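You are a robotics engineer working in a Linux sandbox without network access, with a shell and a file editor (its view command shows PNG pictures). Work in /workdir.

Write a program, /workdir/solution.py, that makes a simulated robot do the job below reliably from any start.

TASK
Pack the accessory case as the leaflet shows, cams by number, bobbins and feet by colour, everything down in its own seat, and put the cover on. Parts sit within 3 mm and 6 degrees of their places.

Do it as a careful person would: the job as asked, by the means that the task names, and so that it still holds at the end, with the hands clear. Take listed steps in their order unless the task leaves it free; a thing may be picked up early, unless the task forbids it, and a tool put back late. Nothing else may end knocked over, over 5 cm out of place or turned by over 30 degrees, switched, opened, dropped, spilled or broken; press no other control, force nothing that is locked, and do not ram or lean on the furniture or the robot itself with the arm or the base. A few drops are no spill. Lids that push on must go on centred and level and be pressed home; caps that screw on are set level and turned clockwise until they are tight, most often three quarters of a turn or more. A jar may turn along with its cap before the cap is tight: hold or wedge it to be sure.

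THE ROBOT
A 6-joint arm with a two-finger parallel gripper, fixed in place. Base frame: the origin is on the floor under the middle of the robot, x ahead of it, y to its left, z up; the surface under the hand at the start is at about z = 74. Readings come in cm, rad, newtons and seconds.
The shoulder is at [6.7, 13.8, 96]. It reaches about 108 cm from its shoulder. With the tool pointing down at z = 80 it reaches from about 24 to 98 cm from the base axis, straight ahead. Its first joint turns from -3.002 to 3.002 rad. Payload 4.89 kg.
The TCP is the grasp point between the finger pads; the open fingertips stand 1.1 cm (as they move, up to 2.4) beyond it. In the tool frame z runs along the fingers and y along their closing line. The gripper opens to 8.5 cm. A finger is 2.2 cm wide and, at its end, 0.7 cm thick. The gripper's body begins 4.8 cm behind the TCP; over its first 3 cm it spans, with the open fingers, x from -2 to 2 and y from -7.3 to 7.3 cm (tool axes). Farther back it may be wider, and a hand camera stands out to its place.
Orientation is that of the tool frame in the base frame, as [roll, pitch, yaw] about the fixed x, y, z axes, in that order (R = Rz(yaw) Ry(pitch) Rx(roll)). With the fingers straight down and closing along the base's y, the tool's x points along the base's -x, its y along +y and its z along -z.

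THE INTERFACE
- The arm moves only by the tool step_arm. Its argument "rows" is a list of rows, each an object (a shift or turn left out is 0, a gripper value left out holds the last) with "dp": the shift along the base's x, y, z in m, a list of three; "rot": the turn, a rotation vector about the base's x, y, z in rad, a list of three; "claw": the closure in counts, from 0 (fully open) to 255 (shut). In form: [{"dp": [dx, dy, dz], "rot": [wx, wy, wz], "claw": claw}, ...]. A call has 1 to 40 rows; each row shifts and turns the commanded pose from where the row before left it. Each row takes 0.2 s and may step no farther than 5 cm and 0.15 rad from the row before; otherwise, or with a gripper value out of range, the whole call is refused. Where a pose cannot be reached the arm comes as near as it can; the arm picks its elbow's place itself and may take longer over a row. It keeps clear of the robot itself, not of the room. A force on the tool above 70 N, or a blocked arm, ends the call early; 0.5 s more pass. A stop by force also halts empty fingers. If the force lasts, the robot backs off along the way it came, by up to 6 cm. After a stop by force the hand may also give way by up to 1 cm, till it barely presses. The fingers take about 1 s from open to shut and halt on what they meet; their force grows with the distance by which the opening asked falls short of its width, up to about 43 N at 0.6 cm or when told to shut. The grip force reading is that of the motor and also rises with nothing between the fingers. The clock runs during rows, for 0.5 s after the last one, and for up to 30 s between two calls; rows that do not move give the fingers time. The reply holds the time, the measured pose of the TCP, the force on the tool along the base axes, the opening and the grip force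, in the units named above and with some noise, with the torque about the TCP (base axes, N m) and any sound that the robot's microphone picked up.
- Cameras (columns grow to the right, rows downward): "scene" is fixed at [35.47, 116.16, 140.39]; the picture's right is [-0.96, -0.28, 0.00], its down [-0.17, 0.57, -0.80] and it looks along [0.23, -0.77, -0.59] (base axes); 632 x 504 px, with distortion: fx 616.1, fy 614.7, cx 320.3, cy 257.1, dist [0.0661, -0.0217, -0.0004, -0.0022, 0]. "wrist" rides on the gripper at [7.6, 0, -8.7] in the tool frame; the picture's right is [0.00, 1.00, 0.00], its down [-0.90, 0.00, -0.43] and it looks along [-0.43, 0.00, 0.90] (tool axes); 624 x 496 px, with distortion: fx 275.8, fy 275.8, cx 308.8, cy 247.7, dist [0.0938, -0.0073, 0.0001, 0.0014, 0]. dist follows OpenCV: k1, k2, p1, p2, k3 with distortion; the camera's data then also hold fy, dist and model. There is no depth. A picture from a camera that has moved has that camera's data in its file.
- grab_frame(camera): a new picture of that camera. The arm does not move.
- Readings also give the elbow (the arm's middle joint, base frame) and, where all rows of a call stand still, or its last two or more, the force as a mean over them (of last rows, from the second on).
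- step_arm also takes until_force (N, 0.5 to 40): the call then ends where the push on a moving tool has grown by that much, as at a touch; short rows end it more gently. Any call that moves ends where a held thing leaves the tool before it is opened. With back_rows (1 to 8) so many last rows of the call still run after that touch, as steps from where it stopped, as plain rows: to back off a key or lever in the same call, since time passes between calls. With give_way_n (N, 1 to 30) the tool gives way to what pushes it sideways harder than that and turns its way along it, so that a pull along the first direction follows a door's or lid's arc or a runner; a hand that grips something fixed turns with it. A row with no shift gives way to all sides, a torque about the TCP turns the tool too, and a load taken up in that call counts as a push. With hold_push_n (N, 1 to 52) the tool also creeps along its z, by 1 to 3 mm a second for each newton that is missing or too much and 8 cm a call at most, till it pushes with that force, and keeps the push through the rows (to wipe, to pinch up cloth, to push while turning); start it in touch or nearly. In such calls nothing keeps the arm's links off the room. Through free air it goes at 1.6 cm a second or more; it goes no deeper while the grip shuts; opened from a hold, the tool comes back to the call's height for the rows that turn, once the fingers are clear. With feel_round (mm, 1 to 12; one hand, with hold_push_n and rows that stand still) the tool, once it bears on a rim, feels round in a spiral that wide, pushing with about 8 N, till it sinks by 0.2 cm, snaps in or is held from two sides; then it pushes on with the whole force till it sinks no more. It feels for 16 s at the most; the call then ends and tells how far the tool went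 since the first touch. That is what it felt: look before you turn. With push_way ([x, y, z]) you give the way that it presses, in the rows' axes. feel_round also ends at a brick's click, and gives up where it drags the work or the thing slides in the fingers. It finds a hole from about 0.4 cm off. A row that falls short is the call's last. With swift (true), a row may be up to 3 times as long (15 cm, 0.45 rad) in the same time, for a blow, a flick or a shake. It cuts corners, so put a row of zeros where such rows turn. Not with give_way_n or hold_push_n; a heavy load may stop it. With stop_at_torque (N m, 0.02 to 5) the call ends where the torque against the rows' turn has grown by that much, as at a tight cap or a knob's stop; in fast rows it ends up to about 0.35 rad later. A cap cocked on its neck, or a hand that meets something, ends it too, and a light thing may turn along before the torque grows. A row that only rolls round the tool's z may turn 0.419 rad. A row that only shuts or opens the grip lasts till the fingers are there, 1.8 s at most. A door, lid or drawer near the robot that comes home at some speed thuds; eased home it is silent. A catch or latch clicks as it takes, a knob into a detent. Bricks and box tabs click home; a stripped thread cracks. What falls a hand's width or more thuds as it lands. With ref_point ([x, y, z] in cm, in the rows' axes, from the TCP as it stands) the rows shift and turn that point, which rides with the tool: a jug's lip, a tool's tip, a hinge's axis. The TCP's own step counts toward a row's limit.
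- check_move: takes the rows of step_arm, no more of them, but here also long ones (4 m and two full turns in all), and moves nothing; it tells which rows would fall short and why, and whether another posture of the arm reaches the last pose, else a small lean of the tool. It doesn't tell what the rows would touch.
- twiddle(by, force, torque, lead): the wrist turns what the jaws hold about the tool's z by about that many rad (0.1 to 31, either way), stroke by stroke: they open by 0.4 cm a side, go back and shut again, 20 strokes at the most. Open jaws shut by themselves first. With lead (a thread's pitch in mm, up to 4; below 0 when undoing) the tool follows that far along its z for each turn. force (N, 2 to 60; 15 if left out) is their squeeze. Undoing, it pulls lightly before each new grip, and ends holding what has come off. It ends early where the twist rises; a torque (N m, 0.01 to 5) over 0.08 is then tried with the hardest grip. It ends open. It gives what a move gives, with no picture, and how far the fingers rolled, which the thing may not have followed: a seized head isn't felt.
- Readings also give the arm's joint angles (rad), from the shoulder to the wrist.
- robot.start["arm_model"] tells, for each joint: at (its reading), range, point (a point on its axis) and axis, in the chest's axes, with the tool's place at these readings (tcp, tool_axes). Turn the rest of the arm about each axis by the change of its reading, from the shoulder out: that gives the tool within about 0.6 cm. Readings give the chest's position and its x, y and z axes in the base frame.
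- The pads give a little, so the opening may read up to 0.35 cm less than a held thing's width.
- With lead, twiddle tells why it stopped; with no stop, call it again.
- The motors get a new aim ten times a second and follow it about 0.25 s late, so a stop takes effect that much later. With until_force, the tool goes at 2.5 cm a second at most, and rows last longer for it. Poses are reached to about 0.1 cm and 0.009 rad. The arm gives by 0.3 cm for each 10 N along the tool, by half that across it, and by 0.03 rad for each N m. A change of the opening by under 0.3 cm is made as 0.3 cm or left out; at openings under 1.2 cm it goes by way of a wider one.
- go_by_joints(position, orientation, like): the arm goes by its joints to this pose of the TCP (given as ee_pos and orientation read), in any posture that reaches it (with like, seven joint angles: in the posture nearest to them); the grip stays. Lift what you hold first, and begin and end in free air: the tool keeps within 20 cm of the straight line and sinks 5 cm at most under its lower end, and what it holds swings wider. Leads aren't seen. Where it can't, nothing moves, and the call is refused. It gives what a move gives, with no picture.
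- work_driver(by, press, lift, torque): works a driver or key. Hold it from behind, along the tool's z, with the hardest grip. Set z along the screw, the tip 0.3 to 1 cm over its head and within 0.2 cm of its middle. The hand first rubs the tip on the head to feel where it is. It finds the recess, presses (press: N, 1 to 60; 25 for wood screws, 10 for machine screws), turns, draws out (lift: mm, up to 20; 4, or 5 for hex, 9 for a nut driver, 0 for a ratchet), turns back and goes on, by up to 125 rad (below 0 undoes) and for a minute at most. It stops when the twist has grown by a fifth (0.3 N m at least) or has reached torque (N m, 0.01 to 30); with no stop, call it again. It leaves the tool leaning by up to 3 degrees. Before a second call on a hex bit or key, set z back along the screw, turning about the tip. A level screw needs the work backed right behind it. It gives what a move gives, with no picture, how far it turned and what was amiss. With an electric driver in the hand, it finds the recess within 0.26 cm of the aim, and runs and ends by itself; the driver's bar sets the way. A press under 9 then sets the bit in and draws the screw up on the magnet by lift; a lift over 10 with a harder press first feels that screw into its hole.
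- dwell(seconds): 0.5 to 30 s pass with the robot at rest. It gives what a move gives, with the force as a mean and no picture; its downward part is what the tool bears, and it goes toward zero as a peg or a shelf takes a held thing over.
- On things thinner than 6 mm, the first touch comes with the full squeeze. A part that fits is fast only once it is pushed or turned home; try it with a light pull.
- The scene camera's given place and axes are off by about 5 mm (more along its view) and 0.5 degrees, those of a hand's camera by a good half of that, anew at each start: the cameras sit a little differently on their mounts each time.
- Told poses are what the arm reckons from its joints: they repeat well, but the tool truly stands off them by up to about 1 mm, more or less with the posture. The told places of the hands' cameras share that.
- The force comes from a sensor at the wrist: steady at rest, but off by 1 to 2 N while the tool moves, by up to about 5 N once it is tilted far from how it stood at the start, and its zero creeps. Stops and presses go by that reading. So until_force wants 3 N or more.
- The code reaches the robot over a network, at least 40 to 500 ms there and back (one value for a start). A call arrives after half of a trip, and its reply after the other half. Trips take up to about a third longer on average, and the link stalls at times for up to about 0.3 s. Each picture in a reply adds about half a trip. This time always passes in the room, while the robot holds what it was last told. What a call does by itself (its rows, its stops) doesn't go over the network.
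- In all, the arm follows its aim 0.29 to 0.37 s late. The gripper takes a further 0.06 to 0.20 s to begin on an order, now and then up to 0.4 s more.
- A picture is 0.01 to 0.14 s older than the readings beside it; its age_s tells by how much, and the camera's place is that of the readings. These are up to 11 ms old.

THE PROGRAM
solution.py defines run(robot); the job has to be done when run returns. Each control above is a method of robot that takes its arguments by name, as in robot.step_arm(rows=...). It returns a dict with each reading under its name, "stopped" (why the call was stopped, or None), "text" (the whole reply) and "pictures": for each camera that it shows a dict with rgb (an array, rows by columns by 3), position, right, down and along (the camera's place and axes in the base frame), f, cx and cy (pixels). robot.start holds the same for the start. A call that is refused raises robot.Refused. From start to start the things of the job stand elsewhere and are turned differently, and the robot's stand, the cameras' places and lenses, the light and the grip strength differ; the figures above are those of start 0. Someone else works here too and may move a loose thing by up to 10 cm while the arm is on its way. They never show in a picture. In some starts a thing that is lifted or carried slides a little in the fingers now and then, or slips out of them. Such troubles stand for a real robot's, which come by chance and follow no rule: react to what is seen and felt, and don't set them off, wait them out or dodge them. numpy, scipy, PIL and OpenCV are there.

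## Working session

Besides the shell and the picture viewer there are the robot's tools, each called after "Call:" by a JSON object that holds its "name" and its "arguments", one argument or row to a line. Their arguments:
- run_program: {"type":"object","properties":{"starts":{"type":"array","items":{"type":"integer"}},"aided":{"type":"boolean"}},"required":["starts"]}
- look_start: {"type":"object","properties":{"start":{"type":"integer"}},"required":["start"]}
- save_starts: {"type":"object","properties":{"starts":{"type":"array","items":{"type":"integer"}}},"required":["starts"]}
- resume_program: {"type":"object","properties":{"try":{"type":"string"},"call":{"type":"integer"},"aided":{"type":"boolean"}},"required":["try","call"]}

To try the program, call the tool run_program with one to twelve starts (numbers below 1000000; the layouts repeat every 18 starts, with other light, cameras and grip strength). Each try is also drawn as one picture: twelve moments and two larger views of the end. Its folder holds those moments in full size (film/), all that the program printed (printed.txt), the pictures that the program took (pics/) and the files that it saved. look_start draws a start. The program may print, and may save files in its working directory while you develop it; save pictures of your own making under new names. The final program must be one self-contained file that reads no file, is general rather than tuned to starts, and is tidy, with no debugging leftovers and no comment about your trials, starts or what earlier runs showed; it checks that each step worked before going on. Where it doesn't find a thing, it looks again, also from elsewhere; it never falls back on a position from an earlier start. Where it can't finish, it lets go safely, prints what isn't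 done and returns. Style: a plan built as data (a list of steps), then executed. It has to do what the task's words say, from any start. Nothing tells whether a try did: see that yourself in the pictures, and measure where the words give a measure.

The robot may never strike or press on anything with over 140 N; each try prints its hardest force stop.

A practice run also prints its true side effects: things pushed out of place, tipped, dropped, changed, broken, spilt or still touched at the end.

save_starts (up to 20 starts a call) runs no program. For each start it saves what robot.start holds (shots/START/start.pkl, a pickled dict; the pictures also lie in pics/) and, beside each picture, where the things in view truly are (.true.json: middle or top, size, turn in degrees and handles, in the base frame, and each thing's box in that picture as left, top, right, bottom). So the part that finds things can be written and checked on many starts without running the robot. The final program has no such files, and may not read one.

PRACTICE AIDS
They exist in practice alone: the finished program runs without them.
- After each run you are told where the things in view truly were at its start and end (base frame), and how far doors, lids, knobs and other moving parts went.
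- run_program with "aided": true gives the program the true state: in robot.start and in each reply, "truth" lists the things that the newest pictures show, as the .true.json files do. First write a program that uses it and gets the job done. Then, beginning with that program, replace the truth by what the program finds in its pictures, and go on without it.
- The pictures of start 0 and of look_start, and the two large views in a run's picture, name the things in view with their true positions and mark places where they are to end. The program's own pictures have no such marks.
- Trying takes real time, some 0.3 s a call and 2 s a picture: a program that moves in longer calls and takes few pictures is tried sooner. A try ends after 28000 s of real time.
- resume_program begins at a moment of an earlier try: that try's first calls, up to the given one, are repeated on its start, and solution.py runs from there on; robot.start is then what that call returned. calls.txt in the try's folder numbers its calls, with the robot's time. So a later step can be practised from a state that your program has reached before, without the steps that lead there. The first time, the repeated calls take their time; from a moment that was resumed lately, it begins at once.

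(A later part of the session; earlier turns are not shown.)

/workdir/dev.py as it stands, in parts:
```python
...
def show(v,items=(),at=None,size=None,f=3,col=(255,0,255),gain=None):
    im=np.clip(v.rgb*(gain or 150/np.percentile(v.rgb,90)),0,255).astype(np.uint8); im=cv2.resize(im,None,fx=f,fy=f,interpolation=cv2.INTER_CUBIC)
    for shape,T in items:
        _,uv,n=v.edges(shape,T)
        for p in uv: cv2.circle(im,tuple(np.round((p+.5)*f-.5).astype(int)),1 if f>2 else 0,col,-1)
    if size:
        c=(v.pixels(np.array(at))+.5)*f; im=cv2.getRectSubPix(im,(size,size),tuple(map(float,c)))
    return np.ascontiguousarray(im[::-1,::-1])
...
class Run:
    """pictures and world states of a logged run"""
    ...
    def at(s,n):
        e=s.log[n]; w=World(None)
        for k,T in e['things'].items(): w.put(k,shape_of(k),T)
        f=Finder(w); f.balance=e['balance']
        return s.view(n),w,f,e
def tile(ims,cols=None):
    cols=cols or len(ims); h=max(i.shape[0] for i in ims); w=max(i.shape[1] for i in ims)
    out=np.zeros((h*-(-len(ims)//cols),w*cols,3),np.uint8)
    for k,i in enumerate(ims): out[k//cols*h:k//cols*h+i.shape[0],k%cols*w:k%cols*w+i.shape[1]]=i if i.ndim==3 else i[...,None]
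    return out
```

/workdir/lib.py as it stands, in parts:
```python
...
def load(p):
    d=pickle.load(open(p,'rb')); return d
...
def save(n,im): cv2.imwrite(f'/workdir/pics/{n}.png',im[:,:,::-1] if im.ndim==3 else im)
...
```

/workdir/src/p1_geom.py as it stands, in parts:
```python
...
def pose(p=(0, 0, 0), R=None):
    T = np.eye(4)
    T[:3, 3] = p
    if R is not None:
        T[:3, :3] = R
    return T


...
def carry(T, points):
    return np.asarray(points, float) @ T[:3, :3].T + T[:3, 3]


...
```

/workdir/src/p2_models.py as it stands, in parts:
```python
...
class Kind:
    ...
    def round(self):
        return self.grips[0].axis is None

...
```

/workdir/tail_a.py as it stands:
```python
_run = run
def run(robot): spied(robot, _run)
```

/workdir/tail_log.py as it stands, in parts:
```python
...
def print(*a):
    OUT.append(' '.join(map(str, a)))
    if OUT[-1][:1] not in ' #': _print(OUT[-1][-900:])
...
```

```bash
cd /workdir; for s in 3 10 11 14 15 16; do echo == $s; grep -E '^    check_parts' runs/024_start$s/trace.txt | sed 's/ t0//g' | cut -c1-700; grep -cE 'lower short' runs/024_start$s/trace.txt; grep -E 'SLID|confirm.*False' runs/024_start$s/trace.txt | cut -c1-140; done; W=170 ./sec 024_start15 '# pack cam 1' '# pack cam 2' | head -30
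```

```text
== 3
    check_parts cam1 [78.7, 42.2, 77.2] y-90 | cam2 [78.7, 38.1, 77.2] y-90 | cam3 [78.7, 34.0, 77.2] y-89 | cam4 [78.7, 29.9, 77.2] y-89 | cam5 [78.7, 25.8, 77.2] y-90 | blan [74.4, 42.6, 77.3] y-120 | pinn [74.4, 39.5, 77.3] y-15 | tean [74.4, 36.4, 77.3] y-90 | oran [74.4, 33.3, 77.3] y-72 | gret [70.2, 42.7, 78.0] y-90 | brat [70.3, 39.3, 78.0] y-90 | whit [70.3, 36.0, 78.0] y-90 | bruh [70.1, 27.4, 77.5] y-90 | reel [74.4, 29.6, 78.9] y4 | neee [70.2, 32.7, 79.3] y-59 | oilr [74.4, 25.5, 79.4] y77 [390 3.3s]
18
    follow_load SLID still 0.62 n100 drop 0.77 (0.19) free 0.77 [0.2  0.01] [264 0.1s]
== 10
    check_parts cam1 [78.7, 37.2, 77.2] y-90 | cam2 [78.7, 33.1, 77.2] y-90 | cam3 [78.7, 29.0, 77.2] y-90 | cam4 [78.7, 24.9, 77.2] y-89 | cam5 [78.7, 20.8, 77.2] y-90 | blan [74.4, 37.6, 77.3] y-120 | pinn [74.3, 34.5, 77.3] y-14 | tean [74.4, 31.4, 77.3] y-90 | oran [74.4, 28.3, 77.3] y-90 | gret [70.2, 37.7, 78.0] y-90 | brat [70.3, 34.4, 78.0] y-90 | whit [70.2, 31.0, 78.0] y-90 | bruh [70.2, 22.4, 77.5] y-90 | reel [74.4, 24.5, 78.9] y-3 | neee [70.3, 27.7, 79.3] y-172 | oilr [74.4, 20.5, 79.4] y0 [385 3.2s]
17
== 11
    check_parts cam1 [78.7, 32.2, 77.2] y-90 | cam2 [78.7, 28.1, 77.2] y-90 | cam3 [78.7, 24.0, 77.2] y-90 | cam4 [78.7, 20.0, 77.2] y-90 | cam5 [78.7, 15.9, 77.2] y-89 | blan [74.4, 32.6, 77.3] y-120 | pinn [74.4, 29.5, 77.3] y-15 | tean [74.4, 26.4, 77.3] y-90 | oran [74.4, 23.4, 77.3] y-90 | gret [70.2, 32.7, 78.0] y-90 | brat [70.3, 29.3, 78.0] y-90 | whit [70.3, 26.0, 78.0] y-90 | bruh [70.2, 17.4, 77.5] y-90 | reel [74.4, 19.7, 78.9] y-78 | neee [70.3, 22.8, 79.3] y34 | oilr [74.4, 15.6, 79.4] y-40 [341 3.2s]
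17
== 14
    check_parts cam1 [78.6, 32.2, 77.2] y-90 | cam2 [78.7, 28.1, 77.2] y-90 | cam3 [78.7, 24.1, 77.2] y-90 | cam4 [78.7, 19.9, 77.2] y-91 | cam5 [78.7, 15.9, 77.2] y-89 | blan [74.4, 32.7, 77.3] y-120 | pinn [74.4, 29.5, 77.3] y-15 | tean [74.4, 26.4, 77.3] y160 t180 | oran [74.4, 23.3, 77.3] y-90 | gret [70.3, 32.6, 78.0] y-90 | brat [70.3, 29.4, 78.0] y-90 | whit [70.3, 26.1, 78.0] y-90 | bruh [70.1, 17.4, 77.5] y-90 | reel [74.4, 19.7, 78.9] y-49 | neee [70.3, 22.8, 79.3] y139 | oilr [74.4, 15.6, 79.4] y-90 [364 3.2s]
18
    follow_load SLID still 0.56 n100 drop 0.86 (0.16) free 0.87 [0.15 0.01] [94 0.1s]
== 15
    check_parts cam1 [78.7, 37.2, 77.2] y-92 | cam2 [78.7, 33.1, 77.2] y-89 | cam3 [78.7, 29.0, 77.2] y-89 | cam4 [78.7, 24.9, 77.2] y-90 | cam5 [78.7, 20.8, 77.2] y-90 | blan [74.4, 37.6, 77.3] y-120 | pinn [74.4, 34.5, 77.3] y-15 | tean [74.4, 31.4, 77.3] y-90 | oran [74.4, 28.3, 77.3] y-90 | gret [70.3, 37.6, 78.0] y-90 | brat [70.2, 34.3, 78.0] y-90 | whit [70.2, 31.0, 78.0] y-90 | bruh [70.1, 22.3, 77.5] y-90 | reel [74.4, 24.7, 78.9] y-179 | neee [70.3, 27.8, 79.3] y31 | oilr [74.4, 20.5, 79.4] y-70 [377 3.2s]
17
== 16
    check_parts cam1 [68.7, 27.2, 77.2] y-89 | cam2 [68.7, 23.1, 77.2] y-89 | cam3 [68.7, 19.1, 77.2] y-90 | cam4 [68.7, 15.0, 77.2] y-91 | cam5 [68.7, 10.9, 77.2] y-90 | blan [64.4, 27.7, 77.3] y-120 | pinn [64.4, 24.5, 77.3] y-14 | tean [64.4, 21.5, 77.3] y-89 | oran [64.4, 18.4, 77.3] y-90 | gret [60.2, 27.6, 78.0] y-90 | brat [60.2, 24.3, 78.0] y-90 | whit [60.2, 21.0, 78.0] y-90 | bruh [60.1, 12.4, 77.5] y-90 | reel [64.4, 14.6, 78.9] y82 | neee [60.2, 17.8, 79.3] y-162 | oilr [64.3, 10.5, 79.4] y138 [352 3.2s]
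17
# pack cam 1 t44 [24]
    plan cam 1 onto tray open 4.70 w 3.3 grip [0.   0.   2.04] lean 0/0 skew 0 [24 0.1s]
    track cam 1 0.88 moved [-0.   -0.02] -0.3 [27 0.0s]
      call 30 1 {} t86 [81.31  5.5  78.98] F [2.2 0.  0.1] M [ 0.01 -0.06  0.01] gap 2.39 1.2 stopped in row 1: the held thing left the tool; the commanded pose is now th
cam 1: the fingers did not get it
    search cam 1 0.91 [81.04  5.51 76.32] yaw -90.4 tilt 0  [41 0.6s]
    inspect cam 1 [81.08  5.51 76.32] [81.04  5.51 76.32] yaw -90.4 tilt 0 TRUE [80.9, 5.5, 76.2] y-90 t0 [41 0.8s]
    plan cam 1 onto tray open 4.70 w 3.3 grip [0.   0.   2.04] lean 0/0 skew 0 [41 0.1s]
    track cam 1 0.92 moved [ 0.01 -0.01] -0.0 [44 0.0s]
    fingers asked 2.30 gap 3.28 force 18 F [-0.2  0.1  0.2] [47 0.0s]
    track cam 1 0.83 moved [0.03 0.05] -0.0 [48 0.0s]
    follow_load  still 0.69 n99 drop 0.69 (-0.00) free 0.70 [-0.    0.01] [51 0.1s]
    lower short -0.02 miss [0.05 0.02] F [-1.6  0.3  6.2] [57 0.0s]
    track cam 1 0.82 moved [0.02 0.02] -1.5 [61 0.0s]
    confirm cam 1 True [61 0.0s]
# pack cam 2 t140 [61]
```

```bash
cd /workdir && cat > t_v.py <<'E'
exec(open('/workdir/dev.py').read())
ims=[]
for run in ('024_start14','024_start11'):
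    r=Run(run); ns=[n for n in r.log if n<=(364 if '14' in run else 341)][-3:]
    for n in ns:
        v,w,f,e=r.at(n); ims.append(show(v,at=carry(w.pose('teal bobbin'),(0,0,.6)),size=420,f=5))
lib.save('flipbob',tile(ims,3))
E
python t_v.py
```

```text
(no output)
```

View /workdir/pics/flipbob.png

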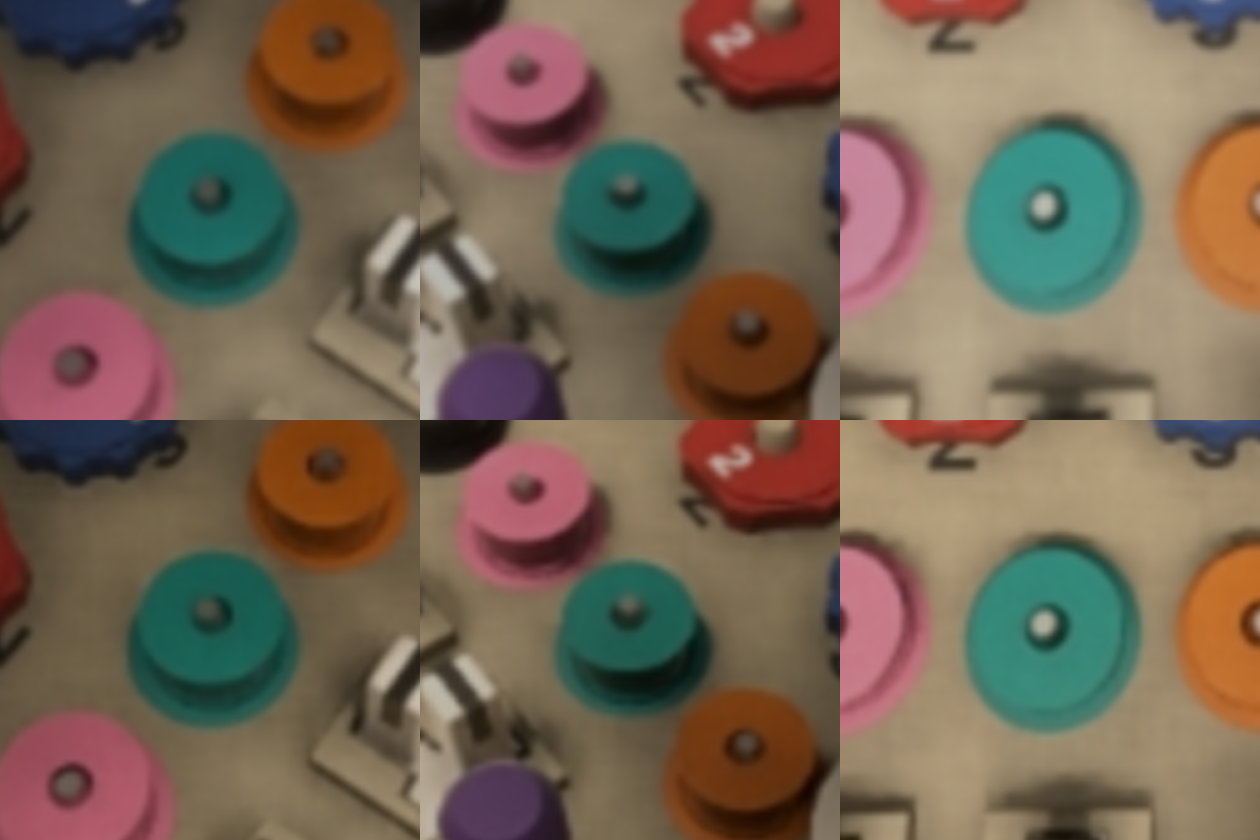

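```bash
cd /workdir && for d in runs/*; do [ -f $d/steps.txt ] && grep -B1 'left the tool' $d/steps.txt | sed "s|^|$(basename $d)|" | awk '{print}' | sed -E 's/F \[.*gap/gap/; s/stopped in //; s/: the held.*//' | cut -c1-120; done | tail -50
```

```text
017_start4      call 177 6 {'until_force': 12} t335 [57.9  17.42 79.26] gap 2.07 35.9 None 
017_start4      call 178 21 {} t337 [58.46 19.47 85.64] gap 1.03 0.1 row 5
017_start6      call 260 6 {'until_force': 12} t500 [68.72 62.4  79.69] gap 0.88 21.0 None 
017_start6      call 261 14 {} t503 [70.85 42.77 85.13] gap 0.0 16.2 row 12
017_start6--
017_start6      call 362 1 {} t672 [71.24 35.88 81.43] gap 0.88 20.5 None 
017_start6      call 363 10 {} t674 [71.16 37.57 85.05] gap 0.0 16.5 row 4
017_start8      call 95 6 {'until_force': 12} t213 [59.34  8.43 79.28] gap 3.33 21.8 None 
017_start8      call 96 14 {} t216 [62.19 30.22 84.09] gap 2.31 0.1 row 10
017_start8--
017_start8      call 444 6 {'until_force': 12} t906 [79.26  4.51 80.07] gap 2.34 18.1 None 
017_start8      call 445 16 {} t910 [60.03 29.46 85.48] gap 1.93 0.0 row 15
017_start8--
017_start8      call 569 1 {} t1193 [66.43 65.45 86.23] gap 1.61 20.8 None 
017_start8      call 570 8 {} t1195 [66.41 65.46 91.69] gap 0.66 0.1 row 4
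020_start4      call 168 6 {'until_force': 12} t326 [70.85  3.4  79.44] gap 2.07 36.8 None 
020_start4      call 169 17 {} t329 [65.82 28.25 85.97] gap 1.03 0.2 row 12
020_start4--
020_start4      call 418 6 {'until_force': 12} t814 [77.42  6.5  78.97] gap 2.39 19.1 None 
020_start4      call 419 27 {} t820 [75.67 11.62 85.6 ] gap 1.91 0.1 row 27
020_start8      call 70 6 {'until_force': 12} t164 [59.49  8.46 79.21] gap 3.33 21.7 None 
020_start8      call 71 14 {} t167 [63.55 38.88 84.07] gap 2.31 0.0 row 14
023_start9      call 88 16 {'until_force': 6} t201 [71.36 15.65 78.52] gap 4.67 0.0 None 
023_start9      call 89 1 {} t203 [71.49 15.55 78.8 ] gap 2.33 0.1 row 1
023_start9--
023_start9      call 775 6 {'until_force': 12} t1676 [83.37 15.74 79.67] gap 0.88 23.4 None 
023_start9      call 776 40 {} t1678 [82.62 16.4  86.54] gap 0.0 19.4 row 6
023_start9--
023_start9      call 895 6 {'until_force': 12} t1955 [63.39 62.99 79.44] gap 1.0 24.2 None 
023_start9      call 896 28 {} t1959 [64.16 44.46 84.66] gap 0.0 19.1 row 16
023_start9--
023_start9      call 1135 6 {'until_force': 12} t2470 [81.08  5.36 79.67] gap 3.25 19.4 None 
023_start9      call 1136 22 {} t2474 [81.84  1.1  84.92] gap 2.33 0.1 row 16
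023_start9--
023_start9      call 1313 6 {'until_force': 12} t2910 [82.37  2.39 78.91] gap 0.93 18.4 None 
023_start9      call 1314 9 {} t2912 [82.17  8.34 84.39] gap 0.55 0.1 row 9
024_start14      call 177 6 {'until_force': 12} t359 [81.   -6.48 79.29] gap 2.09 20.9 None 
024_start14      call 178 17 {} t361 [79.42  1.35 85.76] gap 1.08 0.0 row 7
024_start15      call 29 15 {'until_force': 6} t84 [81.08  5.51 78.63] gap 4.73 0.0 None 
024_start15      call 30 1 {} t86 [81.31  5.5  78.98] gap 2.39 1.2 row 1
```

```bash
cd /workdir && sed -i 's/^SEED, WHERE, FALLS = .*/SEED, WHERE, FALLS = 1, (0.85, 1.0), PARTS/' tail_d.py && ./mk tail_log.py tail_z.py tail_d.py tail_a.py
```

```text
(no output)
```

Call:
{"name": "run_program", "arguments": {
  "starts": [0,11,16,2],
  "aided": true
}}

```text
start 0: the program ran to its end; ended at 11496 s after 5176 calls; force stops 0; side effects: none; picture: runs/025_start0/film.png
truly, at the start (base frame, cm): stitch cam middle [71.0, 15.5, 76.2], turned -90.0 degrees; stitch cam middle [64.5, 22.5, 76.2], turned -90.0 degrees; stitch cam middle [64.5, 8.5, 76.2], turned -90.0 degrees; stitch cam middle [58.0, 15.5, 76.2], turned -90.0 degrees; stitch cam middle [71.0, 22.5, 76.2], turned -90.0 degrees; wound bobbin middle [58.0, 8.5, 76.2], turned -90.0 degrees; wound bobbin middle [58.0, 22.5, 76.2], turned -90.0 degrees; wound bobbin middle [71.0, 8.5, 76.2], turned -90.0 degrees; wound bobbin middle [64.5, 15.5, 76.2], turned -90.0 degrees; zigzag foot middle [53.1, 52.1, 75.2], turned 3.0 degrees; roller foot middle [61.0, 59.5, 76.4], turned 90.0 degrees; glide foot middle [50.4, 26.9, 75.2], turned 120.0 degrees; waxed thread reel middle [78.3, 36.9, 77.3], turned 149.0 degrees; oiler middle [82.1,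 12.0, 77.8], turned 130.0 degrees; needle tube middle [83.7, 2.8, 77.7], turned 132.0 degrees; race brush middle [59.5, 73.5, 75.9], turned 0.0 degrees
truly, at the end (base frame, cm): stitch cam middle [70.6, 37.9, 77.4], turned -93.0 degrees; stitch cam middle [70.4, 33.9, 77.7], turned -94.0 degrees; stitch cam middle [58.2, 52.3, 75.6], turned -87.0 degrees; stitch cam middle [78.1, 24.2, 75.6], turned -89.0 degrees; stitch cam middle [78.8, 32.1, 75.6], turned -95.0 degrees; wound bobbin middle [66.4, 38.6, 77.5], turned 96.0 degrees; wound bobbin middle [66.2, 35.5, 77.7], turned 94.0 degrees; wound bobbin middle [66.1, 32.4, 77.9], turned -89.0 degrees; wound bobbin middle [65.9, 29.3, 78.1], turned -111.0 degrees; zigzag foot middle [64.4, 37.1, 77.9], turned 146.0 degrees; roller foot middle [62.2, 35.6, 78.4], turned -93.0 degrees; glide foot middle [78.2, 13.8, 75.8], turned -90.0 degrees; waxed thread reel middle [85.7, 27.5, 75.9], turned -1.0 degrees; oiler middle [65.5, 21.7, 80.7], turned 131.0 degrees; needle tube middle [61.8, 29.1, 80.1], turned 143.0 degrees; race brush middle [68.8, 46.1, 75.9], turned -93.0 degrees
cam 1: the held thing left the tool
cam 2: the held thing left the tool
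cam 3: the held thing left the tool
cam 4: the held thing left the tool
cam 4: the fingers did not get it
cam 5: the held thing left the tool
black bobbin: the held thing left the tool
pink bobbin: the held thing left the tool
teal bobbin: the held thing left the tool
orange bobbin: the held thing left the tool
grey foot: the held thing left the tool
Could not pack the grey foot: no grip fits
brass foot: the held thing left the tool
brass foot: it does not go into its seat
white foot: the held thing left the tool
Could not pack the white foot: no grip fits
brush: the held thing left the tool
reel: the held thing left the tool
Could not pack the reel: it is not to be found
needle tube: the held thing left the tool
oiler: the held thing left the tool
cam 3: it does not go into its seat
cam 3: it does not go into its seat
cam 3: it does not go into its seat
cam 3: the hand met something on its way down
cam 3: it does not go into its seat
cam 3: it does not go into its seat
cam 3: it does not go into its seat
cam 3: it does not go into its seat
cam 4: it does not go into its seat
cam 4: it does not go into its seat
cam 4: it does not go into its seat
cam 4: it does not go into its seat
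cam 4: it does not go into its seat
cam 4: it does not go into its seat
cam 4: it does not go into its seat
cam 4: it does not go into its seat
cam 4: it does not go into its seat
cam 4: it does not go into its seat
cam 5: it does not go into its seat
cam 5: it does not go into its seat
cam 5: it does not go into its seat
cam 5: it does not go into its seat
cam 5: it does not go into its seat
cam 5: it does not go into its seat
cam 5: it does not go into its seat
cam 5: it does not go into its seat
cam 5: it does not go into its seat
cam 5: it does not go into its seat
brush: the hand met something on its way down
brush: the hand met something on its way down
brush: the hand met something on its way down
brush: the hand met something on its way down
brush: it does not go into its seat
brush: it does not go into its seat
brush: it does not go into its seat
brush: it does not go into its seat
Could not check the parts: not in its seat: cam 1, cam 2, cam 3, cam 4, cam 5, black bobbin, pink bobbin, grey foot, white foot, brush, reel, needle tube
Not done: cam 1, cam 2, cam 3, cam 4, cam 5, black bobbin, pink bobbin, grey foot, white foot, brush, reel, needle tube, cover
calls 5176 pics 1373 cpu 1527

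start 11: the program ran to its end; ended at 3098 s after 1189 calls; force stops 0; side effects: none; picture: runs/025_start11/film.png
truly, at the start (base frame, cm): stitch cam middle [81.0, 0.5, 76.2], turned -90.0 degrees; stitch cam middle [74.5, 7.5, 76.2], turned -90.0 degrees; stitch cam middle [74.5, -6.5, 76.2], turned -90.0 degrees; stitch cam middle [68.0, 0.5, 76.2], turned -90.0 degrees; stitch cam middle [81.0, 7.5, 76.2], turned -90.0 degrees; wound bobbin middle [68.0, -6.5, 76.2], turned -90.0 degrees; wound bobbin middle [68.0, 7.5, 76.2], turned -90.0 degrees; wound bobbin middle [81.0, -6.5, 76.2], turned -90.0 degrees; wound bobbin middle [74.5, 0.5, 76.2], turned -90.0 degrees; zigzag foot middle [60.8, 36.1, 75.2], turned 52.0 degrees; roller foot middle [70.7, 48.6, 76.4], turned 0.0 degrees; glide foot middle [63.4, 30.4, 75.2], turned -173.0 degrees; waxed thread reel middle [89.2, 32.8, 77.3], turned -77.0 degrees; oiler middle [77.6, -13.8, 77.8], turned -40.0 degrees; needle tube middle [91.8, -2.0, 77.7], turned 34.0 degrees; race brush middle [69.7, 40.0, 75.9], turned -43.0 degrees
truly, at the end (base frame, cm): stitch cam middle [78.7, 32.0, 77.2], turned -88.0 degrees; stitch cam middle [78.7, 27.9, 77.2], turned -91.0 degrees; stitch cam middle [78.7, 23.8, 77.2], turned -91.0 degrees; stitch cam middle [78.8, 19.7, 77.2], turned -90.0 degrees; stitch cam middle [78.7, 15.6, 77.2], turned -90.0 degrees; wound bobbin middle [74.4, 29.3, 77.3], turned -175.0 degrees; wound bobbin middle [74.4, 26.2, 77.3], turned 133.0 degrees; wound bobbin middle [74.4, 23.2, 77.3], turned 144.0 degrees; zigzag foot middle [70.3, 32.4, 78.0], turned -90.0 degrees; roller foot middle [70.1, 29.1, 78.3], turned -87.0 degrees; glide foot middle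 [70.1, 26.4, 77.7], turned -174.0 degrees; waxed thread reel middle [74.4, 19.3, 78.9], turned -91.0 degrees; oiler middle [74.4, 15.3, 79.4], turned -7.0 degrees; needle tube middle [75.1, 21.5, 78.0], turned 85.0 degrees; race brush middle [70.1, 17.3, 77.5], turned -90.0 degrees; accessory case cover middle [81.5, 50.5, 80.0], turned -90.0 degrees
cam 1: the held thing left the tool
cam 1: stopped in row 8: the held thing left the tool; the commanded pose is now the measured one
cam 1: the fingers did not get it
cam 2: the held thing left the tool
cam 3: the held thing left the tool
cam 4: the held thing left the tool
cam 5: the held thing left the tool
black bobbin: the held thing left the tool
Could not pack the black bobbin: it is not to be found
pink bobbin: the held thing left the tool
pink bobbin: the fingers did not get it
teal bobbin: the held thing left the tool
teal bobbin: the fingers did not get it
orange bobbin: the held thing left the tool
grey foot: the held thing left the tool
brass foot: the held thing left the tool
white foot: the held thing left the tool
white foot: the fingers did not get it
white foot: the fingers did not get it
Could not pack the white foot: no grip fits
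brush: the held thing left the tool
reel: the held thing left the tool
needle tube: the held thing left the tool
Could not pack the needle tube: it is not to be found
oiler: the held thing left the tool
Could not check the parts: not in its seat: black bobbin, white foot, needle tube
Not done: black bobbin, white foot, needle tube, cover
calls 1189 pics 346 cpu 348

start 16: the program ran to its end; ended at 3723 s after 1567 calls; force stops 0; side effects: none; picture: runs/025_start16/film.png
truly, at the start (base frame, cm): stitch cam middle [71.0, -4.5, 76.2], turned -90.0 degrees; stitch cam middle [64.5, 2.5, 76.2], turned -90.0 degrees; stitch cam middle [64.5, -11.5, 76.2], turned -90.0 degrees; stitch cam middle [58.0, -4.5, 76.2], turned -90.0 degrees; stitch cam middle [71.0, 2.5, 76.2], turned -90.0 degrees; wound bobbin middle [58.0, -11.5, 76.2], turned -90.0 degrees; wound bobbin middle [58.0, 2.5, 76.2], turned -90.0 degrees; wound bobbin middle [71.0, -11.5, 76.2], turned -90.0 degrees; wound bobbin middle [64.5, -4.5, 76.2], turned -90.0 degrees; zigzag foot middle [51.6, 33.5, 75.2], turned -17.0 degrees; roller foot middle [60.2, 56.7, 76.4], turned -73.0 degrees; glide foot middle [49.8, 8.5, 75.2], turned -81.0 degrees; waxed thread reel middle [77.4, 3.0, 77.3], turned 83.0 degrees; oiler middle [72.6, -16.3, 77.8], turned 138.0 degrees; needle tube middle [64.5, -16.6, 77.7], turned -162.0 degrees; race brush middle [56.7, 49.9, 75.9], turned -121.0 degrees
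truly, at the end (base frame, cm): stitch cam middle [68.3, 26.9, 77.2], turned -88.0 degrees; stitch cam middle [68.4, 22.8, 77.2], turned -89.0 degrees; stitch cam middle [68.5, 18.8, 77.2], turned -89.0 degrees; stitch cam middle [68.6, 14.6, 77.2], turned -89.0 degrees; stitch cam middle [68.6, 10.5, 77.2], turned -89.0 degrees; wound bobbin middle [64.0, 27.3, 77.3], turned -131.0 degrees; wound bobbin middle [64.1, 24.2, 77.3], turned 109.0 degrees; wound bobbin middle [64.1, 21.0, 77.3], turned -101.0 degrees; wound bobbin middle [64.2, 18.0, 77.3], turned -93.0 degrees; zigzag foot middle [59.8, 27.2, 78.0], turned -89.0 degrees; roller foot middle [58.4, 31.1, 75.7], turned 91.0 degrees; glide foot middle [60.0, 20.5, 78.0], turned -89.0 degrees; waxed thread reel middle [85.7, 14.7, 76.7], turned -179.0 degrees; oiler middle [64.3, 10.1, 79.4], turned 143.0 degrees; needle tube middle [62.0, 10.4, 77.5], turned 178.0 degrees; race brush middle [60.0, 12.0, 77.5], turned -90.0 degrees
cam 1: the held thing left the tool
cam 2: the held thing left the tool
cam 3: the held thing left the tool
cam 4: the held thing left the tool
cam 4: it does not go into its seat
cam 5: the held thing left the tool
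black bobbin: the held thing left the tool
pink bobbin: the held thing left the tool
teal bobbin: the held thing left the tool
orange bobbin: the held thing left the tool
Could not pack the orange bobbin: it is not to be found
grey foot: the held thing left the tool
Could not pack the grey foot: it is not to be found
brass foot: the held thing left the tool
Could not pack the brass foot: no grip fits
white foot: the held thing left the tool
brush: the held thing left the tool
brush: it does not go into its seat
reel: the held thing left the tool
Could not pack the reel: it is not to be found
needle tube: the held thing left the tool
Could not pack the needle tube: it is not to be found
oiler: the held thing left the tool
Could not check the parts: not in its seat: brass foot, reel, needle tube
Not done: brass foot, reel, needle tube, cover
calls 1567 pics 435 cpu 388

start 2: the program ran to its end; ended at 2272 s after 944 calls; force stops 0; side effects: none; picture: runs/025_start2/film.png
truly, at the start (base frame, cm): stitch cam middle [66.0, 5.5, 76.2], turned -90.0 degrees; stitch cam middle [59.5, 12.5, 76.2], turned -90.0 degrees; stitch cam middle [59.5, -1.5, 76.2], turned -90.0 degrees; stitch cam middle [53.0, 5.5, 76.2], turned -90.0 degrees; stitch cam middle [66.0, 12.5, 76.2], turned -90.0 degrees; wound bobbin middle [53.0, -1.5, 76.2], turned -90.0 degrees; wound bobbin middle [53.0, 12.5, 76.2], turned -90.0 degrees; wound bobbin middle [66.0, -1.5, 76.2], turned -90.0 degrees; wound bobbin middle [59.5, 5.5, 76.2], turned -90.0 degrees; zigzag foot middle [44.6, 37.7, 75.2], turned 8.0 degrees; roller foot middle [47.9, 25.6, 75.2], turned -137.0 degrees; glide foot middle [51.9, 65.6, 76.4], turned -143.0 degrees; waxed thread reel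 middle [75.4, 25.3, 77.3], turned 39.0 degrees; oiler middle [76.8, 0.0, 77.8], turned -12.0 degrees; needle tube middle [79.0, -7.2, 77.7], turned 131.0 degrees; race brush middle [44.9, 41.8, 74.7], turned 174.0 degrees
truly, at the end (base frame, cm): stitch cam middle [63.7, 37.2, 77.2], turned -90.0 degrees; stitch cam middle [63.6, 33.1, 77.2], turned -91.0 degrees; stitch cam middle [63.6, 29.0, 77.2], turned -90.0 degrees; stitch cam middle [63.7, 24.9, 77.2], turned -90.0 degrees; stitch cam middle [63.7, 20.8, 77.2], turned -90.0 degrees; wound bobbin middle [59.4, 37.6, 77.3], turned -151.0 degrees; wound bobbin middle [59.4, 34.5, 77.3], turned -57.0 degrees; wound bobbin middle [59.4, 31.4, 77.3], turned -30.0 degrees; wound bobbin middle [59.4, 28.3, 77.3], turned -91.0 degrees; zigzag foot middle [55.2, 37.6, 78.0], turned -90.0 degrees; roller foot middle [53.6, 30.1, 77.8], turned 90.0 degrees; glide foot middle [56.3, 33.8, 77.7], turned 174.0 degrees; waxed thread reel middle [59.4, 24.7, 78.9], turned -178.0 degrees; oiler middle [59.4, 20.5, 79.4], turned -126.0 degrees; needle tube middle [57.1, 22.7, 77.5], turned -4.0 degrees; race brush middle [55.1, 22.3, 77.5], turned -89.0 degrees
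cam 1: the held thing left the tool
cam 2: the held thing left the tool
cam 3: the held thing left the tool
cam 4: the held thing left the tool
cam 5: the held thing left the tool
black bobbin: the held thing left the tool
pink bobbin: the held thing left the tool
teal bobbin: the held thing left the tool
orange bobbin: the held thing left the tool
grey foot: the held thing left the tool
brass foot: the held thing left the tool
Could not pack the brass foot: no grip fits
white foot: the held thing left the tool
Could not pack the white foot: no grip fits
brush: the held thing left the tool
reel: the held thing left the tool
needle tube: the held thing left the tool
Could not pack the needle tube: no grip fits
oiler: the held thing left the tool
Could not check the parts: not in its seat: brass foot, white foot, needle tube
Not done: brass foot, white foot, needle tube, cover
calls 944 pics 252 cpu 320
```

```bash
cd /workdir; ls runs/025_start0/film | head -20; W=160 ./sec 025_start0 '# pack grey' '# pack cam 1' | grep -E '^#|plan|DROP|inspect|^[a-zC]|big tray|feel' | head -70
```

```text
00_0s.png
01_152s.png
02_603s.png
03_1145s.png
04_1748s.png
05_2648s.png
06_4005s.png
07_4931s.png
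08_6059s.png
09_7448s.png
10_10147s.png
11_11496s.png
# pack grey foot t1433 [595]
    plan grey foot onto tray open 2.30 w 0.9 grip [0.   0.   1.88] lean 0/0 skew 0 [595 0.0s]
    DROPPED grey foot at [60.52 48.22 85.36] [605]
grey foot: the held thing left the tool
    inspect grey foot [55.99 50.54 76.31] False TRUE [61.9, 45.4, 77.6] y150 t118 [612 0.9s]
    inspect grey foot [62.24 47.33 77.91] [62.37 45.37 77.53] yaw 146.7 tilt 102 TRUE [61.9, 45.4, 77.6] y150 t118 [620 2.1s]
Could not pack the grey foot: no grip fits
# pack brass foot t1491 [620]
    plan brass foot onto tray open 1.80 w 0.8 grip [0.   0.   2.23] lean 0/0 skew 0 [620 0.3s]
    DROPPED brass foot at [61.19 45.19 88.73] [632]
brass foot: the held thing left the tool
    inspect brass foot [61.28 50.36 76.31] False TRUE [50.7, 38.2, 74.6] y49 t99 [639 4.7s]
    inspect brass foot [50.71 38.28 74.74] [50.71 38.32 74.74] yaw 48.8 tilt 99 TRUE [50.7, 38.2, 74.6] y49 t99 [647 2.0s]
    plan brass foot onto board open 1.80 w 0.8 grip [-0.9   0.    2.23] lean 54/20 skew 0 [647 0.1s]
    feel stop 0.55 short, F [0.9 0.9 0.9] M [-0.16  0.1   0.04] [657 0.0s]
    inspect brass foot [58.92 56.1  76.73] [58.71 55.63 76.51] yaw -137.0 tilt 0 TRUE [58.7, 55.6, 76.4] y-137 t0 [665 1.4s]
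    plan brass foot onto tray open 2.20 w 0.8 grip [0.   0.   2.08] lean 0/0 skew 0 [665 0.3s]
    feel stop 1.28 short, F [-0.6  0.1  0.7] M [-0.02 -0.14  0.03] [677 0.0s]
    feel stop 1.28 short, F [-1.  -0.4  0.6] M [ 0.04 -0.18  0.04] [681 0.0s]
    feel stop 1.29 short, F [-0.6 -0.2  0.6] M [-0.01 -0.15  0.03] [685 0.0s]
    feel stop 1.24 short, F [-0.9 -0.3  0.7] M [-0.01 -0.17  0.03] [689 0.0s]
    feel stop 1.22 short, F [-0.6  0.  -0.6] M [-0.02 -0.12  0.02] [693 0.0s]
    feel stop 1.27 short, F [-0.8 -0.5  0.2] M [ 0.03 -0.13  0.03] [697 0.0s]
    feel stop 1.29 short, F [-1.2  0.1  0.2] M [-0.06 -0.19  0.01] [701 0.0s]
    feel stop 1.22 short, F [-0.7  0.   0.2] M [-0.05 -0.14  0.02] [705 0.0s]
    feel stop 1.27 short, F [-0.1 -0.8  1.1] M [ 0.03 -0.07  0.03] [709 0.0s]
    feel stop 1.23 short, F [-0.9 -0.6  0.6] M [-0.01 -0.17  0.01] [713 0.0s]
    feel stop 1.19 short, F [-0.6 -0.5  1. ] M [-0.02 -0.19  0.03] [717 0.0s]
    feel stop 1.25 short, F [-0.8 -0.4  1. ] M [ 0.02 -0.21  0.  ] [721 0.0s]
    feel stop 1.28 short, F [-0.3 -0.2  0.6] M [ 0.   -0.12  0.02] [725 0.0s]
    feel stop 1.19 short, F [-0.8 -0.4  0.2] M [ 0.   -0.18  0.02] [729 0.0s]
brass foot: it does not go into its seat
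    feel stop 0.35 short, F [-0.9 -0.2 -0.3] M [ 0.03 -0.18  0.03] [733 0.0s]
    inspect brass foot [58.92 56.1  76.51] [58.86 56.19 76.51] yaw -90.2 tilt 0 TRUE [58.8, 56.1, 76.4] y-90 t0 [742 1.2s]
    plan brass foot onto tray open 1.80 w 0.8 grip [0.   0.   2.08] lean 0/0 skew 0 [742 0.3s]
    feel stop 1.21 short, F [-0.6 -0.6  0.1] M [ 0.01 -0.13  0.02] [754 0.0s]
    feel stop 1.21 short, F [-0.4 -0.2  0.5] M [-0.02 -0.13  0.03] [758 0.0s]
    feel stop 1.19 short, F [-0.8 -0.3  0.1] M [-0.01 -0.17  0.04] [762 0.0s]
    feel stop 1.24 short, F [-0.5 -0.5  0.7] M [ 0.01 -0.17  0.04] [766 0.0s]
    feel stop 1.15 short, F [-0.7 -0.3 -0.1] M [-0.05 -0.16  0.03] [770 0.0s]
    feel stop 1.18 short, F [-0.5 -0.9  1. ] M [ 0.04 -0.16  0.03] [774 0.0s]
    feel stop 1.26 short, F [-0.5 -0.3  0.8] M [-0.02 -0.13  0.02] [778 0.0s]
    feel stop 1.28 short, F [-0.6 -1.1  1.7] M [ 0.05 -0.18  0.02] [782 0.0s]
    feel stop 1.27 short, F [-0.7 -0.1  0.7] M [-0.03 -0.17  0.02] [786 0.0s]
    feel stop 0.77 short, F [-0.5  0.2  0.1] M [-0.05 -0.13  0.04] [792 0.0s]
    feel stop 0.26 short, F [-0.9 -0.1  0.1] M [ 0.   -0.2   0.04] [799 0.0s]
# pack white foot t1844 [803]
    plan white foot onto tray open 2.30 w 0.9 grip [0.   0.   1.58] lean 0/0 skew 0 [803 0.0s]
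    DROPPED white foot at [60.83 40.39 85.03] [813]
white foot: the held thing left the tool
    inspect white foot [57.79 36.25 76.31] False TRUE [63.5, 34.9, 77.4] y-80 t99 [820 1.6s]
    inspect white foot [63.49 34.92 77.54] [62.51 34.77 78.47] yaw -172.7 tilt 92 TRUE [63.5, 34.9, 77.4] y-80 t99 [828 2.1s]
Could not pack the white foot: no grip fits
# pack brush t1912 [828]
    plan brush onto tray open 2.40 w 1.0 grip [0.3  0.   2.03] lean 0/0 skew 0 [828 0.1s]
    DROPPED brush at [60.16 34.24 87.73] [840]
brush: the held thing left the tool
    inspect brush [60.1  39.05 76.31] [60.12 34.58 78.4 ] yaw -84.5 tilt 13 VAGUE TRUE [60.0, 34.5, 78.4] y-85 t13 [849 6.7s]
    plan brush onto board ROUGH open 4.49 w 3.1 grip [0.   0.18 2.01] lean 6/5 skew 0 [849 0.5s]
    feel stop 0.58 short, F [-0.5  0.5 -0.3] M [-0.09 -0.13  0.04] [860 0.0s]
    inspect brush [76.97 16.12 76.74] [76.91 16.44 76.01] yaw -101.9 tilt 0 TRUE [76.8, 16.4, 75.9] y-101 t0 [868 1.3s]
    plan brush onto tray open 2.40 w 1.0 grip [0.   0.   2.33] lean 0/0 skew 0 [868 0.0s]
    big tray 0.50 n586 moved [-0.14  0.09  0.  ] -1.52 [880]
    feel stop 0.74 short, F [-1.   0.3  0.1] M [-0.08 -0.18  0.06] [884 0.0s]
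    big tray 0.47 n489 moved [-0.02  0.02  0.  ] 0.01 [886]
    feel stop 0.74 short, F [-1.  -0.1  0.1] M [-0.02 -0.14  0.06] [892 0.0s]
    big tray 0.45 n488 moved [-0.02 -0.    0.  ] -0.14 [894]
    feel stop 0.75 short, F [-0.8  0.2  0. ] M [-0.1  -0.12  0.03] [902 0.0s]
    big tray 0.46 n482 moved [-0.01 -0.   -0.  ] -0.01 [904]
    feel stop 0.74 short, F [-0.6  0.4  1.5] M [-0.12 -0.12  0.05] [908 0.0s]
```

```bash
cd /workdir && ./mk tail_z.py && cp solution.py final_candidate_1.py; grep -E 'call (8[56][0-9]) ' runs/025_start0/steps.txt | cut -c1-140; for s in 0 11 16 2; do echo == $s; grep -E 'took|Could' runs/025_start$s/trace.txt | sed 's/    took//' | tr '\n' ';' | cut -c1-900; echo; done; ls -la --time-style=full-iso runs/025_start*/trace.txt
```

```text
      call 850 1 {} t1976 [59.94 36.74 87.69] F [-1.1  0.4 -0.9] M [-0.08 -0.18  0.03] gap 4.51 0.0 None 
      call 851 32 {} t1983 [59.93 34.36 83.75] F [-0.6  0.  -0.5] M [-0.05 -0.11  0.07] gap 4.51 0.1 None 
      call 852 1 {} t1984 [59.93 34.36 83.76] F [-0.4  0.  -0.5] M [-0.04 -0.08  0.07] gap 4.51 0.0 None 
      call 853 2 {} t1986 [60.14 34.44 83.87] F [-1.1 -0.1 -0.7] M [-0.05 -0.18  0.05] gap 4.51 0.0 None 
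      call 855 2 {} t1988 [60.08 34.24 83.85] F [-1.   0.2 -1. ] M [-0.06 -0.17  0.06] gap 4.51 0.0 None 
      call 856 12 {'until_force': 6} t1991 [60.09 34.25 80.41] F [-0.6 -0.1 -0.2] M [-0.03 -0.1   0.09] gap 4.51 0.0 None 
      call 857 1 {} t1993 [60.28 34.22 80.54] F [ 2.5 -0.6  1.2] M [-0.16 -0.33  0.15] gap 1.68 42.7 None 
      call 858 6 {'until_force': 12} t1996 [60.09 34.24 81.41] F [-0.6  0.2 -0.8] M [-0.06 -0.11  0.04] gap 1.68 43.0 None 
      call 859 13 {} t1999 [76.78 15.72 85.15] F [-1.3  0.2 -0.8] M [-0.09 -0.2   0.04] gap 1.68 43.2 None 
      call 860 18 {'until_force': 4} t2003 [76.76 15.76 78.82] F [-0.5  0.5 -0.3] M [-0.09 -0.13  0.04] gap 1.68 42.2 stopped in row 16: the
      call 861 1 {} t2005 [76.75 15.75 78.82] F [-0.8  0.4 -0.5] M [-0.09 -0.13  0.04] gap 4.91 0.1 None 
      call 862 8 {'until_force': 12} t2008 [76.73 15.73 80.28] F [-1.   0.4 -1.1] M [-0.09 -0.16  0.02] gap 4.91 0.0 None 
      call 863 4 {} t2010 [76.68 15.73 83.74] F [-1.   0.1 -0.9] M [-0.05 -0.18  0.02] gap 4.91 0.1 None 
      call 864 15 {} t2014 [75.08 17.41 88.04] F [-0.8  0.1 -0.8] M [-0.08 -0.15  0.04] gap 4.91 0.0 None 
      call 865 1 {} t2015 [75.09 17.41 88.03] F [-0.6  0.2 -0.7] M [-0.09 -0.12  0.04] gap 8.53 0.0 None 
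      call 867 22 {} t2021 [76.03 14.03 88.09] F [-1.1  0.8 -0.3] M [-0.15 -0.19  0.03] gap 8.53 0.0 None 
      call 869 1 {} t2026 [76.03 14.03 88.09] F [-1.2  0.8 -0.3] M [-0.15 -0.19  0.02] gap 2.44 0.0 None 
== 0
 cam 1 242 s; cam 2 158 s; cam 3 132 s; cam 4 146 s; cam 5 185 s; black bobbin 155 s; pink bobbin 130 s; teal bobbin 83 s; orange bobbin 154 s; grey foot 58 s;Could not pack the grey foot: no grip fits; brass foot 353 s; white foot 67 s;Could not pack the white foot: no grip fits; brush 222 s; reel 181 s;Could not pack the reel: it is not to be found; needle tube 187 s; oiler 195 s; grey foot 0 s; white foot 0 s; reel 253 s; cam 1 14 s; cam 2 95 s; cam 3 2076 s; cam 4 2222 s; cam 5 2644 s; pink bobbin 12 s; teal bobbin 42 s; orange bobbin 12 s; grey foot 0 s; white foot 0 s; brush 1214 s; reel 108 s; oiler 41 s;Could not check the parts: not in its seat: cam 1, cam 2, cam 3, cam 4, cam 5, black bobbin, pink bobbin, grey foot, white foot, brush, reel, needle tube;

== 11
 cam 1 236 s; cam 2 160 s; cam 3 152 s; cam 4 213 s; cam 5 190 s; black bobbin 127 s;Could not pack the black bobbin: it is not to be found; pink bobbin 143 s; teal bobbin 207 s; orange bobbin 90 s; grey foot 217 s; brass foot 117 s; white foot 142 s;Could not pack the white foot: no grip fits; brush 142 s; reel 230 s; needle tube 129 s;Could not pack the needle tube: it is not to be found; oiler 91 s; black bobbin 98 s; white foot 0 s; needle tube 98 s; black bobbin 93 s; white foot 0 s; needle tube 100 s;Could not check the parts: not in its seat: black bobbin, white foot, needle tube;

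== 16
 cam 1 109 s; cam 2 213 s; cam 3 226 s; cam 4 655 s; cam 5 99 s; black bobbin 81 s; pink bobbin 140 s; teal bobbin 141 s; orange bobbin 114 s;Could not pack the orange bobbin: it is not to be found; grey foot 231 s;Could not pack the grey foot: it is not to be found; brass foot 42 s;Could not pack the brass foot: no grip fits; white foot 167 s; brush 316 s; reel 133 s;Could not pack the reel: it is not to be found; needle tube 138 s;Could not pack the needle tube: it is not to be found; oiler 143 s; orange bobbin 87 s; grey foot 150 s; brass foot 0 s; reel 116 s; needle tube 106 s; brass foot 0 s; reel 102 s; needle tube 87 s;Could not check the parts: not in its seat: brass foot, reel, needle tube;

== 2
 cam 1 166 s; cam 2 152 s; cam 3 74 s; cam 4 183 s; cam 5 130 s; black bobbin 92 s; pink bobbin 144 s; teal bobbin 133 s; orange bobbin 77 s; grey foot 194 s; brass foot 39 s;Could not pack the brass foot: no grip fits; white foot 147 s;Could not pack the white foot: no grip fits; brush 122 s; reel 161 s; needle tube 127 s;Could not pack the needle tube: no grip fits; oiler 176 s; brass foot 0 s; white foot 0 s; needle tube 0 s; brass foot 0 s; white foot 0 s; needle tube 0 s;Could not check the parts: not in its seat: brass foot, white foot, needle tube;

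-rw-r--r-- 1 agent agent 238154 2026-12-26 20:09:37.737786759 +0000 runs/025_start0/trace.txt
-rw-r--r-- 1 agent agent  46103 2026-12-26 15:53:52.869591908 +0000 runs/025_start11/trace.txt
-rw-r--r-- 1 agent agent  60216 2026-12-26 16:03:36.060153718 +0000 runs/025_start16/trace.txt
-rw-r--r-- 1 agent agent  39644 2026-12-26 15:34:54.157414917 +0000 runs/025_start2/trace.txt
```

```bash
cd /workdir && grep -E 'big tray|^#' runs/025_start0/trace.txt | awk '/^#/{print; next} {s=$0; gsub(/[\[\]]/," ",s); n=split(s,a," "); if (a[6]*a[6]+a[7]*a[7]>0.04) print}' | head -48 | cut -c1-100; python - <<'E'
import pickle
L=pickle.load(open('/workdir/runs/025_start0/log.pkl','rb')); last=None
for e in L:
    for t in e['truth']:
        if t['name']=='accessory case base':
            c=(t['centre'],round(t['yaw']),round(t['tilt']))
            if last is None or max(abs(a-b) for a,b in zip(c[0],last[0]))>0.25: print(e['n'],c); last=c
E
```

```text
# pack cam 1 t47 [22]
# pack cam 2 t289 [109]
# pack cam 3 t447 [176]
# pack cam 4 t579 [233]
# pack cam 5 t725 [295]
# pack black bobbin t910 [372]
# pack pink bobbin t1065 [438]
# pack teal bobbin t1195 [495]
# pack orange bobbin t1278 [530]
# pack grey foot t1433 [595]
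# pack brass foot t1491 [620]
# pack white foot t1844 [803]
# pack brush t1912 [828]
    big tray 0.82 n465 moved [-0.2  -0.03  0.  ] 0.05 [916]
# pack reel t2134 [930]
# pack needle tube t2314 [1001]
# pack oiler t2502 [1075]
# check_parts  t2697 [1154]
# pack grey foot t2717 [1162]
# pack white foot t2717 [1162]
# pack reel t2717 [1162]
    big tray 0.51 n1224 moved [ 0.19 -0.08  0.  ] -1.08 [1259]
# pack cam 1 t2993 [1259]
# pack cam 2 t3006 [1263]
    big tray 0.34 n526 moved [-0.22  0.04 -0.  ] 0.17 [1276]
# pack cam 3 t3101 [1309]
    big tray 0.40 n1048 moved [-0.18 -0.24  0.  ] 0.76 [1324]
    big tray 0.41 n1039 moved [-0.13 -0.17  0.  ] 1.07 [1335]
    big tray 0.41 n1039 moved [-0.19 -0.19  0.  ] 0.98 [1341]
    big tray 0.44 n1032 moved [-0.18 -0.22  0.  ] 0.05 [1353]
    big tray 0.43 n1035 moved [-0.16 -0.2   0.  ] 0.13 [1359]
    big tray 0.42 n1039 moved [-0.14 -0.24  0.  ] 0.12 [1365]
    big tray 0.43 n1036 moved [-0.06 -0.3   0.  ] -0.35 [1380]
    big tray 0.44 n1115 moved [-0.13 -0.4   0.  ] -0.28 [1390]
    big tray 0.49 n1097 moved [-0.2  -0.25  0.  ] -0.02 [1410]
    big tray 0.39 n1030 moved [-0.02 -0.28 -0.  ] -0.13 [1422]
    big tray 0.41 n1030 moved [ 0.04 -0.26  0.  ] 0.00 [1444]
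    big tray 0.42 n1035 moved [-0.1  -0.22  0.  ] -0.33 [1477]
    big tray 0.40 n1026 moved [-0.1  -0.26  0.  ] 0.91 [1483]
    big tray 0.44 n1030 moved [-0.11 -0.18  0.  ] -0.47 [1498]
    big tray 0.39 n1034 moved [-0.07 -0.2  -0.  ] 0.59 [1504]
    big tray 0.43 n1034 moved [ 0.1  -0.19  0.  ] -0.60 [1512]
    big tray 0.50 n1060 moved [-0.24  0.04  0.  ] -0.77 [1540]
    big tray 0.47 n1036 moved [-0.19  0.17  0.  ] -0.93 [1553]
    big tray 0.47 n1029 moved [-0.22  0.19  0.  ] -0.92 [1564]
    big tray 0.48 n1031 moved [-0.21  0.19  0.  ] -0.99 [1570]
    big tray 0.47 n1029 moved [-0.22  0.18  0.  ] -1.02 [1576]
    big tray 0.47 n1033 moved [-0.21  0.18  0.  ] -0.95 [1582]
```

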